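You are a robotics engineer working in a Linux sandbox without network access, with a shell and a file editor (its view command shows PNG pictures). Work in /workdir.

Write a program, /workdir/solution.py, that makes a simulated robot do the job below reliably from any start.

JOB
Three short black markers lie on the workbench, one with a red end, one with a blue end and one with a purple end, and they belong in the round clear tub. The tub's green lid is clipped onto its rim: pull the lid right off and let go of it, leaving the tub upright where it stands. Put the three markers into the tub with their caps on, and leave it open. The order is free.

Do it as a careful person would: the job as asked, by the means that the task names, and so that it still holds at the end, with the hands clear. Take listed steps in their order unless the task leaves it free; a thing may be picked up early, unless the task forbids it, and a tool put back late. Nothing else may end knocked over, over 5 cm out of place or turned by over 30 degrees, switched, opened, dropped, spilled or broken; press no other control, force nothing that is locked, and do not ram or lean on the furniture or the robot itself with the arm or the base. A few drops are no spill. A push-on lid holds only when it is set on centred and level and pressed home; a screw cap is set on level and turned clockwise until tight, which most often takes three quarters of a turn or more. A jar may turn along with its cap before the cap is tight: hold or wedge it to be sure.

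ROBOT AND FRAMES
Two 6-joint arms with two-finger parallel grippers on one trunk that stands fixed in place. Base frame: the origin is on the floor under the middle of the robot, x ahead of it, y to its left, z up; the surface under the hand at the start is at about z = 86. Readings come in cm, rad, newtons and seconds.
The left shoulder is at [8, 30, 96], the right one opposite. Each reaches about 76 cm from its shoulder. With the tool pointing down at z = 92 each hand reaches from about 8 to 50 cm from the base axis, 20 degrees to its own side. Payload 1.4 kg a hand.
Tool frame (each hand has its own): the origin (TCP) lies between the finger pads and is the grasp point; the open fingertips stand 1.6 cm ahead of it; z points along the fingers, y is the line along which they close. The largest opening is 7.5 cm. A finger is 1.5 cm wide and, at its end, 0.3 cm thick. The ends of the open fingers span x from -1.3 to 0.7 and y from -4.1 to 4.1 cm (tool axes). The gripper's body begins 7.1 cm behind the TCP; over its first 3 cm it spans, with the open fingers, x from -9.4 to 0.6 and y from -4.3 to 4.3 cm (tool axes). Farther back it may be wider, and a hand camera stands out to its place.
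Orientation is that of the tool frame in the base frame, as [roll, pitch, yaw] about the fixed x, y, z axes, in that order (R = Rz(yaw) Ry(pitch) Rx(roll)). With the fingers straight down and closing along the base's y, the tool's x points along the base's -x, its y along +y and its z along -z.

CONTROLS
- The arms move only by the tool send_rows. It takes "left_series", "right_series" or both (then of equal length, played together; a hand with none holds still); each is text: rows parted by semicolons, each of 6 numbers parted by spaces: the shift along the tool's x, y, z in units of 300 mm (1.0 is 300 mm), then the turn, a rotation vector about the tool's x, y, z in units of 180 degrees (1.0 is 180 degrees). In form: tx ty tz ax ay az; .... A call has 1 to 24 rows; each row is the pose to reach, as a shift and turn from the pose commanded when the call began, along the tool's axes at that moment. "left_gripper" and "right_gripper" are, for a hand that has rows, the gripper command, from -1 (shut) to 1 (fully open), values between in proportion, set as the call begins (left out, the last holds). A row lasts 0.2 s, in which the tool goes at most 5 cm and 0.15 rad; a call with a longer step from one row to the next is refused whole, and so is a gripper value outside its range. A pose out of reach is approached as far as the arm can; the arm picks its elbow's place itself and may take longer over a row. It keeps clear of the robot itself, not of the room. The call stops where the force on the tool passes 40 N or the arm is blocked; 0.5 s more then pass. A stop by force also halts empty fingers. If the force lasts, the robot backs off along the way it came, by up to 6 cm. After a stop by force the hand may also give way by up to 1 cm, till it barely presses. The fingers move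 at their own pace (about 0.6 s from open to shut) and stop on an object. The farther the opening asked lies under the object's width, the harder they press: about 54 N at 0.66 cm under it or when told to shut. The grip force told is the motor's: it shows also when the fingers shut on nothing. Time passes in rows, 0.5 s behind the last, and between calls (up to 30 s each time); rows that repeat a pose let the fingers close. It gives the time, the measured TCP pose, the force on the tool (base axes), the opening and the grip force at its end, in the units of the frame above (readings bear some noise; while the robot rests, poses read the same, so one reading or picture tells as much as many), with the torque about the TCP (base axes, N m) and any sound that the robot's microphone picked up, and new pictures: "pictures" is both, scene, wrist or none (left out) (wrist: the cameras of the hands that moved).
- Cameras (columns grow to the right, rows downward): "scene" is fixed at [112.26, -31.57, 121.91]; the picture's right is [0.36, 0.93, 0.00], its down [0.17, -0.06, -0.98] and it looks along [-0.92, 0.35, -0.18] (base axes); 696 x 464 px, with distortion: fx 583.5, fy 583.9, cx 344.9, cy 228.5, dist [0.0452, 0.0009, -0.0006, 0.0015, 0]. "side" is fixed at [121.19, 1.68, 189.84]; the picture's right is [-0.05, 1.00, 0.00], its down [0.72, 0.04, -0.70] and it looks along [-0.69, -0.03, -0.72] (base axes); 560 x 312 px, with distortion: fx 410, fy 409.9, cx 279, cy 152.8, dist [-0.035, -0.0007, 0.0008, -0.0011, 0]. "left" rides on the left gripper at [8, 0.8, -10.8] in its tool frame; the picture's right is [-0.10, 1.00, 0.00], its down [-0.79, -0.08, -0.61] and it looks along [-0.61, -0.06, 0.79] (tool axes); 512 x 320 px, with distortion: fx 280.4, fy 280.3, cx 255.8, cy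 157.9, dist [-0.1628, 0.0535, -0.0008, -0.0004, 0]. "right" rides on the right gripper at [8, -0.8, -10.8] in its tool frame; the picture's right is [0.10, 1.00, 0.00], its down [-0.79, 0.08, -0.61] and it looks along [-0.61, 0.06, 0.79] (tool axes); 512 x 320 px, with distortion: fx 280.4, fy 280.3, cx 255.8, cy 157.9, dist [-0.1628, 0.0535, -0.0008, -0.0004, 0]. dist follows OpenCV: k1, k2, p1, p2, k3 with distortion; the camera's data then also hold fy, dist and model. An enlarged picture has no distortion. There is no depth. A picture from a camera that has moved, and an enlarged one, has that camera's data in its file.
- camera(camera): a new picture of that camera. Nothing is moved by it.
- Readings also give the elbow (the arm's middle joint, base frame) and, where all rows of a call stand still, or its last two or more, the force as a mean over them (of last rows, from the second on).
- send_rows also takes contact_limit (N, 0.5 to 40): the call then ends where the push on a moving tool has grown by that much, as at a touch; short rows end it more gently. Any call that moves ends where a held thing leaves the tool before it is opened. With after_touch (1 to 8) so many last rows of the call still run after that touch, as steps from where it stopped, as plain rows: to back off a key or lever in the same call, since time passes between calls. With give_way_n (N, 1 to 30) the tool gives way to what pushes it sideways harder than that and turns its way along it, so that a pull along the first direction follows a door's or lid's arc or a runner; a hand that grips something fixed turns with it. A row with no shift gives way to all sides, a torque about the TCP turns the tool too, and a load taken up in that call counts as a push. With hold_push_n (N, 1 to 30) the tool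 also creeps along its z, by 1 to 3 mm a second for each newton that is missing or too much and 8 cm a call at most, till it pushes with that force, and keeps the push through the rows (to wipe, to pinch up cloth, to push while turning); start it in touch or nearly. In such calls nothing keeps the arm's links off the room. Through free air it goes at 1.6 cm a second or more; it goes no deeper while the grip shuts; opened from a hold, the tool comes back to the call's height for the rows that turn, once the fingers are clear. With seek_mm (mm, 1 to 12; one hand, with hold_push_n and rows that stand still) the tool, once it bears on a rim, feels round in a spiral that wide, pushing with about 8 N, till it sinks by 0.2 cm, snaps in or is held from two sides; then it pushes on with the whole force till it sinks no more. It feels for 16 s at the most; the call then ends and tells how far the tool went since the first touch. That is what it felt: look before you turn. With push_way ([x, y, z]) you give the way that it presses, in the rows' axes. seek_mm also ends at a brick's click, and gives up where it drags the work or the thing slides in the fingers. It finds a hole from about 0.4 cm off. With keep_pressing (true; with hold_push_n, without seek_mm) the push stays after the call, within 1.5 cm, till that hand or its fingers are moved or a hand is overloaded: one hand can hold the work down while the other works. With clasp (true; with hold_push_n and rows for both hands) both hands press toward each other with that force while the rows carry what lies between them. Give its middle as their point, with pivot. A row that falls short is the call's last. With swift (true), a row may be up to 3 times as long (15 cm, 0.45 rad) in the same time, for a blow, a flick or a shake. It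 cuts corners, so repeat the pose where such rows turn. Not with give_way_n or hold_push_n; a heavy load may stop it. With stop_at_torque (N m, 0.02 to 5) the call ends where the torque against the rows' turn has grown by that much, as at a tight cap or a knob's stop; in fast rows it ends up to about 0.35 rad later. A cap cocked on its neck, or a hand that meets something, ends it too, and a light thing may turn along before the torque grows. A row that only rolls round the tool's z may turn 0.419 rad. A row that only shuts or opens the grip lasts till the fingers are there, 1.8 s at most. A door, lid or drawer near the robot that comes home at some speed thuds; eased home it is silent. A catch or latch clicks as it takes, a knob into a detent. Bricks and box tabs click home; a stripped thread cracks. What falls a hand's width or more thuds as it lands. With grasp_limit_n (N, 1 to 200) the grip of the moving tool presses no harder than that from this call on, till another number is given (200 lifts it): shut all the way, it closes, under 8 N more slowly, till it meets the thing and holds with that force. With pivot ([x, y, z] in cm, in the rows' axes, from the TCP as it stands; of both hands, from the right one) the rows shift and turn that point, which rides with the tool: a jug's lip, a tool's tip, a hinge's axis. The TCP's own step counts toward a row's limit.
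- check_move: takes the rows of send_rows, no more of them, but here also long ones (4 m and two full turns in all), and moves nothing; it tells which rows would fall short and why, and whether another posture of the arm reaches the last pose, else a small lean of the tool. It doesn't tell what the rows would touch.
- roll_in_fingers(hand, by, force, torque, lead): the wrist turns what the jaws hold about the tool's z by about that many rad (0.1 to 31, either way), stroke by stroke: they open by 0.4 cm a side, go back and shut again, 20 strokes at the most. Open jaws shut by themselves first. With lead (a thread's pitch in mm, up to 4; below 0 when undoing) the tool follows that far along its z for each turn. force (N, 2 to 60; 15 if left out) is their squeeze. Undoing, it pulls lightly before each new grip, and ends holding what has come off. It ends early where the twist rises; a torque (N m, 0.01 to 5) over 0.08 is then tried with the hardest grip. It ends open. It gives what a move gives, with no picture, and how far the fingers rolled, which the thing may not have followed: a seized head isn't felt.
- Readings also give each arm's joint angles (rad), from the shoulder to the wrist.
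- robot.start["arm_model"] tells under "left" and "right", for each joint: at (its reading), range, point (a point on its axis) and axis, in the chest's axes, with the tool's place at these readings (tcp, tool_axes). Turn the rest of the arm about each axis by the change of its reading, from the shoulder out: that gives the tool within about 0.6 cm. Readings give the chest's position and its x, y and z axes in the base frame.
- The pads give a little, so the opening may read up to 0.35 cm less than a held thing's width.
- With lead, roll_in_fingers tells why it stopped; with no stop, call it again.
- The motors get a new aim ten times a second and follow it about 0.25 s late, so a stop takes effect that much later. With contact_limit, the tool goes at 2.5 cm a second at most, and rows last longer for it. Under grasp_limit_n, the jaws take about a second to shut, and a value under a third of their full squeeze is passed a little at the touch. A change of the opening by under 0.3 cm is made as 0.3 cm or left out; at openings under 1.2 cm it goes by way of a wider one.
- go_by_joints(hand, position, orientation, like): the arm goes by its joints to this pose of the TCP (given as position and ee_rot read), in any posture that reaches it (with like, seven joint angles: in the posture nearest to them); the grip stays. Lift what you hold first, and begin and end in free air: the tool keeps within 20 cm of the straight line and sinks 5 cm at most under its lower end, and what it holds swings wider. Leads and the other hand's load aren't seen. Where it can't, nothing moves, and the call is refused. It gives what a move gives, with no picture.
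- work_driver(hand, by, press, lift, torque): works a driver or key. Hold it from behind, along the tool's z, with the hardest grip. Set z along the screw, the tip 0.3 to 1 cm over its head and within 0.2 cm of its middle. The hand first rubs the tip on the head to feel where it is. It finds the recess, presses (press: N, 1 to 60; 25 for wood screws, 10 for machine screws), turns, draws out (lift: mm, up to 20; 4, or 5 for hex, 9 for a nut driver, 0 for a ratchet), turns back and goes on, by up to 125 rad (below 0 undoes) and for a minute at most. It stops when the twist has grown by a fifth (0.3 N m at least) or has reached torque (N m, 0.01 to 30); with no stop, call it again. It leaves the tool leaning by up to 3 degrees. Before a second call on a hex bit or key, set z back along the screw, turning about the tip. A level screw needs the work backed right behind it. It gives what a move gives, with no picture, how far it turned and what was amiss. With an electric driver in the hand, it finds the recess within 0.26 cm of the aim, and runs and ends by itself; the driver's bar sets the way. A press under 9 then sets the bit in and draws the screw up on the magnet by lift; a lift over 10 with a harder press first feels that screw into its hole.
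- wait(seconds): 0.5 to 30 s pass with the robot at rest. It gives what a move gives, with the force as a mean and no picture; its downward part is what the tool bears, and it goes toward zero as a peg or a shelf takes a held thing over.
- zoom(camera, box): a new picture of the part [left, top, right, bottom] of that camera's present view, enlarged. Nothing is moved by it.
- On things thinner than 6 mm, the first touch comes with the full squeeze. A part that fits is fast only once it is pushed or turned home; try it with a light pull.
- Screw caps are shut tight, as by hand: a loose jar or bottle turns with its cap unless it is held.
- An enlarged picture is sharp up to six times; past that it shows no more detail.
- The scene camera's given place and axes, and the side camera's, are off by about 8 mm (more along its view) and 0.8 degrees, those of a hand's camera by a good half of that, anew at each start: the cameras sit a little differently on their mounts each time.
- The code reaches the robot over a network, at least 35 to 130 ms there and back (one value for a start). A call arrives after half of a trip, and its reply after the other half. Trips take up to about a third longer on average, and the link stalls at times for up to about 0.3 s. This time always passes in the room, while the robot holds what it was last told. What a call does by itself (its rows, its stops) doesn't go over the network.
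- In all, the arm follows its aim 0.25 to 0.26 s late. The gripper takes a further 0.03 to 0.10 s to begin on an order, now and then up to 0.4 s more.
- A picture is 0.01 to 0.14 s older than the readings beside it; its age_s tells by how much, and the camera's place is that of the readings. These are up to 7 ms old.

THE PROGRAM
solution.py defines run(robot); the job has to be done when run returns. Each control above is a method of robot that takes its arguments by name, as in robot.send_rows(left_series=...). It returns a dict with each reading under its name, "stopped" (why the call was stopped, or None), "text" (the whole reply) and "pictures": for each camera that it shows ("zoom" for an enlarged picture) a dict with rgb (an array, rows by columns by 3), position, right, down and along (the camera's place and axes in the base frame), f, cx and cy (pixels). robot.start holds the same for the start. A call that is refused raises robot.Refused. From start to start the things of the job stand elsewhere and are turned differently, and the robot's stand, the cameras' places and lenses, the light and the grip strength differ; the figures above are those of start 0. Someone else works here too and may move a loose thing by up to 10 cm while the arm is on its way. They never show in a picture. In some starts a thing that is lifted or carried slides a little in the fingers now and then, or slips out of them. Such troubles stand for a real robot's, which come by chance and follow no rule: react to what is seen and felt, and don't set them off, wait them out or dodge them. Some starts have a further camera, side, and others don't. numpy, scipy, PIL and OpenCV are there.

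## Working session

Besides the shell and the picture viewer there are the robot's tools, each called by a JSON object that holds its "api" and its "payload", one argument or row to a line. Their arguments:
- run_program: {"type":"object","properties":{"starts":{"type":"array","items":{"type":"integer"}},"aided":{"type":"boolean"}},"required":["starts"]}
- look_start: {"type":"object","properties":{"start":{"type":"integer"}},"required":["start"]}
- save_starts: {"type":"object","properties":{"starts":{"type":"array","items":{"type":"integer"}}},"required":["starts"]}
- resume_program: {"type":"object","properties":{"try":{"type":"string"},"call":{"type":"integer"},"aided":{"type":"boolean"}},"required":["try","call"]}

Start 0 reads:
t: 0.0
left_position: [39.81, 29.95, 88.68]
left_ee_rot: [3.134, 0.005, 3.133]
left_wrist_force: [-0.7, -0.7, 0.1]
left_ft_torque: [0.02, -0.01, 0.02]
left_opening: 7.5
left_gripper_force: 0.0
left_joint angles: [0.005, 0.464, 0.0, 1.623, 1.049, 1.578, -0.003]
left_elbow: [19.79, 29.91, 119.61]
right_position: [39.85, -30.03, 88.55]
right_ee_rot: [-3.136, 0.009, -3.134]
right_wrist_force: [-0.5, 0.0, 0.0]
right_ft_torque: [-0.01, 0.02, 0.03]
right_opening: 7.5
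right_gripper_force: 0.0
right_joint angles: [0.002, 0.464, 0.0, 1.627, 1.042, 1.576, -0.005]
right_elbow: [19.8, -30.0, 119.6]
chest position: [-0.02, -0.0, 96.0]
chest axes: [[1.0, 0.0, 0.0], [0.0, 1.0, 0.0], [0.0, 0.0, 1.0]]
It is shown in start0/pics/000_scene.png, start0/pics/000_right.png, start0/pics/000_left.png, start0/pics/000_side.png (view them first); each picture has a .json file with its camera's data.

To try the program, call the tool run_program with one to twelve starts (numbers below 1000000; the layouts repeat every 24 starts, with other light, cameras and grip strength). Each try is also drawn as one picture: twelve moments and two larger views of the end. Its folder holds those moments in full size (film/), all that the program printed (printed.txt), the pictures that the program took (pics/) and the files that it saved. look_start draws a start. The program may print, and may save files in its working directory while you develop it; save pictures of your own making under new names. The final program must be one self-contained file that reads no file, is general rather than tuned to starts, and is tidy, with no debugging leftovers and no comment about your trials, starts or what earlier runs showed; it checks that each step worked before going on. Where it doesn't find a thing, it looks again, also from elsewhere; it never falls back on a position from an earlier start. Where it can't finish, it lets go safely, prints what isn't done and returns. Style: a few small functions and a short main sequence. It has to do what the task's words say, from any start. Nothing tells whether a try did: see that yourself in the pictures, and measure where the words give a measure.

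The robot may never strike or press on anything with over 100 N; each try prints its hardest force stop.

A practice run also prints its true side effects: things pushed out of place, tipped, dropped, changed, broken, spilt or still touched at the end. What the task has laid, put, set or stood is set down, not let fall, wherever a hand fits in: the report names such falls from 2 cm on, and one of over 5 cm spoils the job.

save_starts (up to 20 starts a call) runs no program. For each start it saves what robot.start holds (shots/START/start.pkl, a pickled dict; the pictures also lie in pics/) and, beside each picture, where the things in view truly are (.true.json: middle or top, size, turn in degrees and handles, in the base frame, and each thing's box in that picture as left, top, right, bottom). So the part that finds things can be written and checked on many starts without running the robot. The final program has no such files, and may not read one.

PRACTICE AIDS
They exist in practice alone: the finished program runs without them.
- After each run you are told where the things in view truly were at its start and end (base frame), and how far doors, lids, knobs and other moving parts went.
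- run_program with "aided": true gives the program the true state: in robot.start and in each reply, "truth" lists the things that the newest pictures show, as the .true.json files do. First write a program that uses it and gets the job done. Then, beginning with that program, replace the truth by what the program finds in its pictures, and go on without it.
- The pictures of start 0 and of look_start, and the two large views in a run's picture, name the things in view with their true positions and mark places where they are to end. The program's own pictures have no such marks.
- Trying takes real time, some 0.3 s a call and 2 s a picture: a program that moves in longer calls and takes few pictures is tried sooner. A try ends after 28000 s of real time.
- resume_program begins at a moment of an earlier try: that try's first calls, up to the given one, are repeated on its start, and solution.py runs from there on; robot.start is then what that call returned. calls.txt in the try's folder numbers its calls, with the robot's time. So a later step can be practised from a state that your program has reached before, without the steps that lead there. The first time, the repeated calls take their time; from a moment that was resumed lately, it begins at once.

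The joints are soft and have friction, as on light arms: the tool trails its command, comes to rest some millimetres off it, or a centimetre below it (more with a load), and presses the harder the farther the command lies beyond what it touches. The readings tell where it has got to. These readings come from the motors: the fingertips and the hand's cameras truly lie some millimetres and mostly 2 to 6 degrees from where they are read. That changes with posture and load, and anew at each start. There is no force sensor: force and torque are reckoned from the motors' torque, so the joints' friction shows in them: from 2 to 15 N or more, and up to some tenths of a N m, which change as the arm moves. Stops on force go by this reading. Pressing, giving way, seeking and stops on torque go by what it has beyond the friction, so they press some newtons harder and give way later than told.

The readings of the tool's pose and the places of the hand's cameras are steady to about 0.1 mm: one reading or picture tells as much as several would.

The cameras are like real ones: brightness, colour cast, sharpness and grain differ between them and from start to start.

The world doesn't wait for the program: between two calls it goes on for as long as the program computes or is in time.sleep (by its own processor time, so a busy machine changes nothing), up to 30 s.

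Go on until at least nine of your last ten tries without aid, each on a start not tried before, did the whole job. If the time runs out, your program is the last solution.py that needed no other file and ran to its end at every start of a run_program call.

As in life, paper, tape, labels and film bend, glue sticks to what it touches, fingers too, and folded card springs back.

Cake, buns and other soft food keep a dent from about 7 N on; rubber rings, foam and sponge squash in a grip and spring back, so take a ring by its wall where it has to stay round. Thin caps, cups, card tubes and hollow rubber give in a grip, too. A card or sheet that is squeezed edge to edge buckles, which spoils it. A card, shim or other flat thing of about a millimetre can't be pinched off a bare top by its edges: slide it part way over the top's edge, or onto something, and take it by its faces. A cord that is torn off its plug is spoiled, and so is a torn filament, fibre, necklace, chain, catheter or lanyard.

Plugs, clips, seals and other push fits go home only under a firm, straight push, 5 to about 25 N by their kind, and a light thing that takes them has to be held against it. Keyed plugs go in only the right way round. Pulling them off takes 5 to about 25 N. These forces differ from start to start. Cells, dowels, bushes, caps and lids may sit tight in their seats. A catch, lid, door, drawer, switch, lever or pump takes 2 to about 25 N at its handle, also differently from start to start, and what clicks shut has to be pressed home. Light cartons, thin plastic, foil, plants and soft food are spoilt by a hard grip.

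```bash
cd /workdir; ls -laR . | head -50; nproc; free -g; python3 -c "import numpy, scipy, cv2, PIL; print(numpy.__version__, scipy.__version__, cv2.__version__, PIL.__version__)"; python3 --version
```

```text
.:
total 16
drwxr-xr-x  4 agent agent 4096 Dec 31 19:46 .
drwxr-xr-x 22 root  root  4096 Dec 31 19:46 ..
drwxr-xr-x  2 agent agent 4096 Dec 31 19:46 pics
drwxr-xr-x  3 agent agent 4096 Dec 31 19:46 start0

./pics:
total 8
drwxr-xr-x 2 agent agent 4096 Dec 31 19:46 .
drwxr-xr-x 4 agent agent 4096 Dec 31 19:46 ..

./start0:
total 12
drwxr-xr-x 3 agent agent 4096 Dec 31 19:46 .
drwxr-xr-x 4 agent agent 4096 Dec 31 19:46 ..
drwxr-xr-x 2 agent agent 4096 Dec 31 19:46 pics

./start0/pics:
total 1084
drwxr-xr-x 2 agent agent   4096 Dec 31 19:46 .
drwxr-xr-x 3 agent agent   4096 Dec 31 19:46 ..
-rw-r--r-- 1 agent agent    276 Jan  1  1970 000_left.json
-rw-r--r-- 1 agent agent 177769 Jan  1  1970 000_left.png
-rw-r--r-- 1 agent agent    276 Jan  1  1970 000_right.json
-rw-r--r-- 1 agent agent 197815 Jan  1  1970 000_right.png
-rw-r--r-- 1 agent agent    272 Jan  1  1970 000_scene.json
-rw-r--r-- 1 agent agent 407776 Jan  1  1970 000_scene.png
-rw-r--r-- 1 agent agent    273 Jan  1  1970 000_side.json
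-rw-r--r-- 1 agent agent 292444 Jan  1  1970 000_side.png
2
               total        used        free      shared  buff/cache   available
Mem:               3           0           3           0           0           3
Swap:              0           0           0
2.3.5 1.16.1 4.12.0 12.3.0
Python 3.13.15
```

View /workdir/start0/pics/000_scene.png

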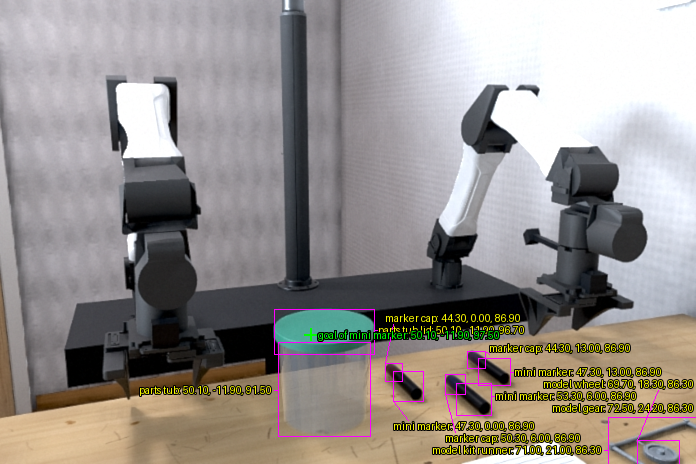

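View /workdir/start0/pics/000_right.png

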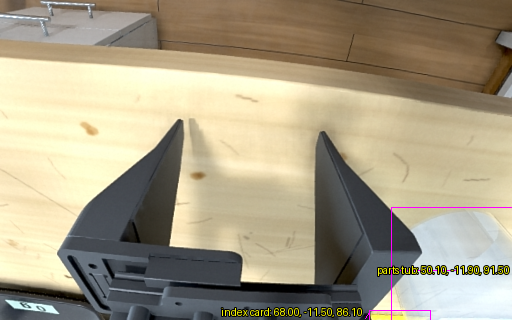

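View /workdir/start0/pics/000_left.png

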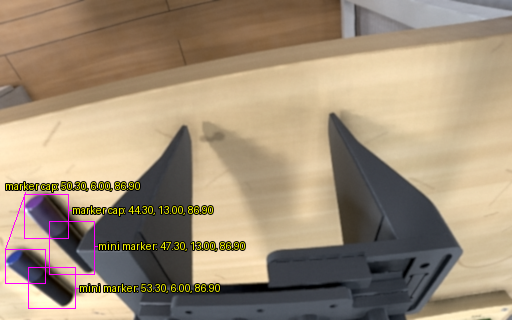

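View /workdir/start0/pics/000_side.png

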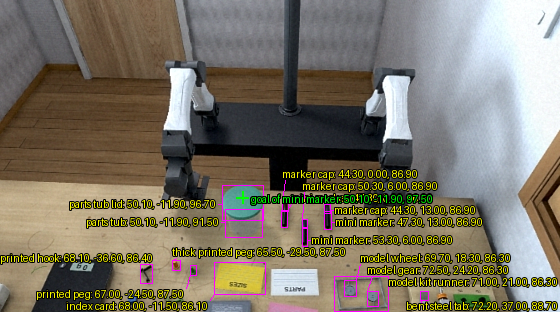

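{"api": "save_starts", "payload": {
  "starts": [0,1,2,3,4,5,6,7,8,9,10,11]
}}

```text
shots/0: start.pkl, pics/000_scene.true.json, pics/000_right.true.json, pics/000_left.true.json, pics/000_side.true.json
shots/1: start.pkl, pics/000_scene.true.json, pics/000_right.true.json, pics/000_left.true.json, pics/000_side.true.json
shots/2: start.pkl, pics/000_scene.true.json, pics/000_right.true.json, pics/000_left.true.json, pics/000_side.true.json
shots/3: start.pkl, pics/000_scene.true.json, pics/000_right.true.json, pics/000_left.true.json, pics/000_side.true.json
shots/4: start.pkl, pics/000_scene.true.json, pics/000_right.true.json, pics/000_left.true.json, pics/000_side.true.json
shots/5: start.pkl, pics/000_scene.true.json, pics/000_right.true.json, pics/000_left.true.json, pics/000_side.true.json
shots/6: start.pkl, pics/000_scene.true.json, pics/000_right.true.json, pics/000_left.true.json, pics/000_side.true.json
shots/7: start.pkl, pics/000_scene.true.json, pics/000_right.true.json, pics/000_left.true.json, pics/000_side.true.json
shots/8: start.pkl, pics/000_scene.true.json, pics/000_right.true.json, pics/000_left.true.json, pics/000_side.true.json
shots/9: start.pkl, pics/000_scene.true.json, pics/000_right.true.json, pics/000_left.true.json, pics/000_side.true.json
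shots/10: start.pkl, pics/000_scene.true.json, pics/000_right.true.json, pics/000_left.true.json, pics/000_side.true.json
shots/11: start.pkl, pics/000_scene.true.json, pics/000_right.true.json, pics/000_left.true.json, pics/000_side.true.json
```

```bash
cd /workdir; cat start0/pics/*.json; ls -R shots | head -40
```

```text
{"position": [31.79, 30.81, 99.46], "right": [0.1059, 0.9943, 0.0063], "down": [0.7832, -0.0874, 0.6156], "along": [0.6126, -0.0602, -0.7881], "f": 280.4, "cx": 255.8, "cy": 157.9, "fy": 280.3, "dist": [-0.1628, 0.0535, -0.0008, -0.0004, 0], "model": "radial", "age_s": 0.054}{"position": [31.75, -30.85, 99.24], "right": [-0.1055, 0.9944, -0.0071], "down": [0.7814, 0.0872, 0.6179], "along": [0.615, 0.0597, -0.7863], "f": 280.4, "cx": 255.8, "cy": 157.9, "fy": 280.3, "dist": [-0.1628, 0.0535, -0.0008, -0.0004, 0], "model": "radial", "age_s": 0.043}{"position": [112.26, -31.57, 121.91], "right": [0.3584, 0.9336, 0.0], "down": [0.168, -0.0645, -0.9837], "along": [-0.9183, 0.3525, -0.18], "f": 583.5, "cx": 344.9, "cy": 228.5, "fy": 583.9, "dist": [0.0452, 0.0009, -0.0006, 0.0015, 0], "model": "radial", "age_s": 0.072}{"position": [121.19, 1.68, 189.84], "right": [-0.0489, 0.9988, 0.0], "down": [0.7173, 0.0351, -0.6959], "along": [-0.695, -0.034, -0.7182], "f": 410.0, "cx": 279.0, "cy": 152.8, "fy": 409.9, "dist": [-0.035, -0.0007, 0.0008, -0.0011, 0], "model": "radial", "age_s": 0.088}shots:
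0
1
10
11
2
3
4
5
6
7
8
9

shots/0:
pics
start.pkl

shots/0/pics:
000_left.json
000_left.png
000_left.true.json
000_right.json
000_right.png
000_right.true.json
000_scene.json
000_scene.png
000_scene.true.json
000_side.json
000_side.png
000_side.true.json

shots/1:
pics
start.pkl

shots/1/pics:
000_left.json
000_left.png
000_left.true.json
```

{"api": "save_starts", "payload": {
  "starts": [12,13,14,15,16,17,18,19,20,21,22,23]
}}

```text
shots/12: start.pkl, pics/000_scene.true.json, pics/000_right.true.json, pics/000_left.true.json, pics/000_side.true.json
shots/13: start.pkl, pics/000_scene.true.json, pics/000_right.true.json, pics/000_left.true.json, pics/000_side.true.json
shots/14: start.pkl, pics/000_scene.true.json, pics/000_right.true.json, pics/000_left.true.json, pics/000_side.true.json
shots/15: start.pkl, pics/000_scene.true.json, pics/000_right.true.json, pics/000_left.true.json, pics/000_side.true.json
shots/16: start.pkl, pics/000_scene.true.json, pics/000_right.true.json, pics/000_left.true.json, pics/000_side.true.json
shots/17: start.pkl, pics/000_scene.true.json, pics/000_right.true.json, pics/000_left.true.json, pics/000_side.true.json
shots/18: start.pkl, pics/000_scene.true.json, pics/000_right.true.json, pics/000_left.true.json, pics/000_side.true.json
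shots/19: start.pkl, pics/000_scene.true.json, pics/000_right.true.json, pics/000_left.true.json, pics/000_side.true.json
shots/20: start.pkl, pics/000_scene.true.json, pics/000_right.true.json, pics/000_left.true.json, pics/000_side.true.json
shots/21: start.pkl, pics/000_scene.true.json, pics/000_right.true.json, pics/000_left.true.json, pics/000_side.true.json
shots/22: start.pkl, pics/000_scene.true.json, pics/000_right.true.json, pics/000_left.true.json, pics/000_side.true.json
shots/23: start.pkl, pics/000_scene.true.json, pics/000_right.true.json, pics/000_left.true.json, pics/000_side.true.json
```

```bash
cd /workdir; cat shots/0/pics/000_side.true.json; echo; python3 -c "
import pickle
s=pickle.load(open('shots/0/start.pkl','rb'))
for k,v in s.items():
    if k=='pictures':
        for c,p in v.items(): print(c,{a:(b if a!='rgb' else b.shape) for a,b in p.items()})
    else: print(k,v)
"
```

```text
{"time_s": 0.0, "things": [{"name": "parts tub", "centre": [50.1, -11.9, 91.5], "size": [11.0, 10.7, 10.9], "yaw": 95.0, "tilt": 0, "foot_top_z": [86.0, 96.9], "box": [225, 209, 262, 237]}, {"name": "mini marker", "centre": [47.3, 0.0, 86.9], "size": [1.7, 1.7, 7.5], "yaw": -90.0, "tilt": 90, "foot_top_z": [86.0, 87.8], "box": [281, 210, 287, 227]}, {"name": "mini marker", "centre": [53.3, 6.0, 86.9], "size": [1.7, 1.7, 7.5], "yaw": -90.0, "tilt": 90, "foot_top_z": [86.0, 87.8], "box": [302, 227, 307, 246]}, {"name": "mini marker", "centre": [47.3, 13.0, 86.9], "size": [1.7, 1.7, 7.5], "yaw": -90.0, "tilt": 90, "foot_top_z": [86.0, 87.8], "box": [324, 211, 331, 229]}, {"name": "marker cap", "centre": [44.3, 13.0, 86.9], "size": [1.7, 1.8, 3.0], "yaw": -90.0, "tilt": 90, "foot_top_z": [86.0, 87.8], "box": [324, 204, 330, 213]}, {"name": "parts tub lid", "centre": [50.1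, -11.9, 96.7], "size": [11.7, 11.7, 1.1], "yaw": 95.0, "tilt": 0, "foot_top_z": [96.1, 97.2], "box": [222, 185, 263, 220]}, {"name": "thick printed peg", "centre": [65.5, -29.5, 87.5], "size": [1.8, 1.8, 3.0], "yaw": -90.0, "tilt": 0, "foot_top_z": [86.0, 89.0], "box": [172, 260, 180, 270]}, {"name": "marker cap", "centre": [50.3, 6.0, 86.9], "size": [1.7, 1.8, 3.0], "yaw": -90.0, "tilt": 90, "foot_top_z": [86.0, 87.8], "box": [302, 219, 307, 228]}, {"name": "printed peg", "centre": [67.0, -24.5, 87.5], "size": [1.8, 1.8, 3.0], "yaw": -90.0, "tilt": 0, "foot_top_z": [86.0, 89.0], "box": [190, 265, 196, 275]}, {"name": "printed hook", "centre": [68.1, -36.6, 86.4], "size": [4.6, 3.1, 0.9], "yaw": -140.0, "tilt": 0, "foot_top_z": [86.0, 86.9], "box": [140, 264, 152, 283]}, {"name": "marker cap", "centre": [44.3, 0.0, 86.9], "size": [1.7, 1.8, 3.0], "yaw": -90.0, "tilt": 90, "foot_top_z": [86.0, 87.8], "box": [282, 202, 288, 211]}, {"name": "model kit runner", "centre": [71.0, 21.0, 86.3], "size": [12.6, 8.6, 0.7], "yaw": -84.0, "tilt": 0, "foot_top_z": [86.0, 86.7], "box": [334, 276, 388, 311]}, {"name": "model gear", "centre": [72.5, 24.2, 86.3], "size": [2.7, 3.9, 0.6], "yaw": -84.0, "tilt": 0, "foot_top_z": [86.0, 86.6], "box": [367, 291, 378, 306]}, {"name": "model wheel", "centre": [69.7, 18.3, 86.3], "size": [3.2, 4.4, 0.6], "yaw": -84.0, "tilt": 0, "foot_top_z": [86.0, 86.6], "box": [344, 280, 356, 296]}, {"name": "bent steel tab", "centre": [72.2, 37.0, 88.7], "moves": "turns", "axis": [0.0, -1.0, 0.0], "pivot": [72.8, 37.0, 87.9], "now": 40.0, "shut_open": [-20.0, 70.0], "box": [420, 291, 428, 300]}, {"name": "index card", "centre": [68.0, -11.5, 86.1], "size": [12.7, 7.6, 0.2], "yaw": -94.0, "tilt": 0, "foot_top_z": [86.0, 86.2], "box": [214, 262, 265, 294]}]}
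stopped None
text t: 0.0
left_position: [39.81, 29.95, 88.68]
left_ee_rot: [3.134, 0.005, 3.133]
left_wrist_force: [-0.7, -0.7, 0.1]
left_ft_torque: [0.02, -0.01, 0.02]
left_opening: 7.5
left_gripper_force: 0.0
left_joint angles: [0.005, 0.464, 0.0, 1.623, 1.049, 1.578, -0.003]
left_elbow: [19.79, 29.91, 119.61]
right_position: [39.85, -30.03, 88.55]
right_ee_rot: [-3.136, 0.009, -3.134]
right_wrist_force: [-0.5, 0.0, 0.0]
right_ft_torque: [-0.01, 0.02, 0.03]
right_opening: 7.5
right_gripper_force: 0.0
right_joint angles: [0.002, 0.464, 0.0, 1.627, 1.042, 1.576, -0.005]
right_elbow: [19.8, -30.0, 119.6]
chest position: [-0.02, -0.0, 96.0]
chest axes: [[1.0, 0.0, 0.0], [0.0, 1.0, 0.0], [0.0, 0.0, 1.0]]
t 0.0
left_position [39.81, 29.95, 88.68]
left_ee_rot [3.134, 0.005, 3.133]
left_wrist_force [-0.7, -0.7, 0.1]
left_ft_torque [0.02, -0.01, 0.02]
left_opening 7.5
left_gripper_force 0.0
left_joint angles [0.005, 0.464, 0.0, 1.623, 1.049, 1.578, -0.003]
left_elbow [19.79, 29.91, 119.61]
right_position [39.85, -30.03, 88.55]
right_ee_rot [-3.136, 0.009, -3.134]
right_wrist_force [-0.5, 0.0, 0.0]
right_ft_torque [-0.01, 0.02, 0.03]
right_opening 7.5
right_gripper_force 0.0
right_joint angles [0.002, 0.464, 0.0, 1.627, 1.042, 1.576, -0.005]
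right_elbow [19.8, -30.0, 119.6]
chest position [-0.02, -0.0, 96.0]
chest axes [[1.0, 0.0, 0.0], [0.0, 1.0, 0.0], [0.0, 0.0, 1.0]]
scene {'position': array([112.26, -31.57, 121.91]), 'right': array([0.3584, 0.9336, 0.    ]), 'down': array([ 0.168 , -0.0645, -0.9837]), 'along': array([-0.9183,  0.3525, -0.18  ]), 'f': 583.5, 'cx': 344.9, 'cy': 228.5, 'fy': 583.9, 'dist': array([ 0.0452,  0.0009, -0.0006,  0.0015,  0.    ]), 'model': 'radial', 'age_s': 0.072, 'rgb': (464, 696, 3)}
right {'position': array([ 31.75, -30.85,  99.24]), 'right': array([-0.1055,  0.9944, -0.0071]), 'down': array([0.7814, 0.0872, 0.6179]), 'along': array([ 0.615 ,  0.0597, -0.7863]), 'f': 280.4, 'cx': 255.8, 'cy': 157.9, 'fy': 280.3, 'dist': array([-0.1628,  0.0535, -0.0008, -0.0004,  0.    ]), 'model': 'radial', 'age_s': 0.043, 'rgb': (320, 512, 3)}
left {'position': array([31.79, 30.81, 99.46]), 'right': array([0.1059, 0.9943, 0.0063]), 'down': array([ 0.7832, -0.0874,  0.6156]), 'along': array([ 0.6126, -0.0602, -0.7881]), 'f': 280.4, 'cx': 255.8, 'cy': 157.9, 'fy': 280.3, 'dist': array([-0.1628,  0.0535, -0.0008, -0.0004,  0.    ]), 'model': 'radial', 'age_s': 0.054, 'rgb': (320, 512, 3)}
side {'position': array([121.19,   1.68, 189.84]), 'right': array([-0.0489,  0.9988,  0.    ]), 'down': array([ 0.7173,  0.0351, -0.6959]), 'along': array([-0.695 , -0.034 , -0.7182]), 'f': 410.0, 'cx': 279.0, 'cy': 152.8, 'fy': 409.9, 'dist': array([-0.035 , -0.0007,  0.0008, -0.0011,  0.    ]), 'model': 'radial', 'age_s': 0.088, 'rgb': (312, 560, 3)}
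arm_model {'left': {'at': [0.00541, 0.46408, 0.0, 1.62316, 1.04894, 1.5776, -0.00349], 'range': [[-2.58309, 3.01942], [-1.53589, 2.05949], [0.0, 0.0], [0.03491, 3.05433], [-1.53589, 1.53589], [0.03491, 3.10669], [-2.05949, 2.05949]], 'point': [[6.0, 30.0, -4.09], [8.0, 29.99, 0.0], [8.0, 29.99, 0.0], [19.82, 29.92, 23.61], [44.08, 29.79, 16.73], [48.07, 29.78, 9.35], [44.14, 29.82, 5.8]], 'axis': [[0.0, 0.0, -1.0], [0.0053, 1.0, 0.0], [0.0, 0.0, 0.0], [0.0053, 1.0, 0.0], [0.0053, 1.0, 0.0], [1.0, -0.0053, 0.0053], [-0.0053, -0.0068, 1.0]], 'slides': [False, False, False, False, False, False, False], 'tcp': [39.81, 29.95, -7.33], 'tool_axes': [[-0.9999, 0.0088, -0.0052], [0.0088, 0.9999, 0.0068], [0.0053, 0.0068, -1.0]]}, 'right': {'at': [0.00244, 0.46443, 0.0, 1.627, 1.04231, 1.57621, -0.00506], 'range': [[-2.58309, 3.01942], [-1.53589, 2.05949], [0.0, 0.0], [0.03491, 3.05433], [-1.53589, 1.53589], [0.03491, 3.10669], [-2.05949, 2.05949]], 'point': [[6.0, -30.0, -4.09], [8.0, -29.99, 0.0], [8.0, -29.99, 0.0], [19.82, -29.96, 23.6], [44.06, -29.9, 16.62], [48.07, -29.9, 9.26], [44.15, -29.92, 5.69]], 'axis': [[0.0, 0.0, 1.0], [-0.0025, 1.0, 0.0], [0.0, 0.0, 0.0], [-0.0025, 1.0, 0.0], [-0.0025, 1.0, 0.0], [-1.0, -0.0025, -0.0079], [0.0079, -0.0054, -1.0]], 'slides': [False, False, False, False, False, False, False], 'tcp': [39.85, -30.03, -7.44], 'tool_axes': [[-0.9999, -0.0076, -0.0079], [-0.0076, 1.0, -0.0054], [0.0079, -0.0054, -1.0]]}}
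```

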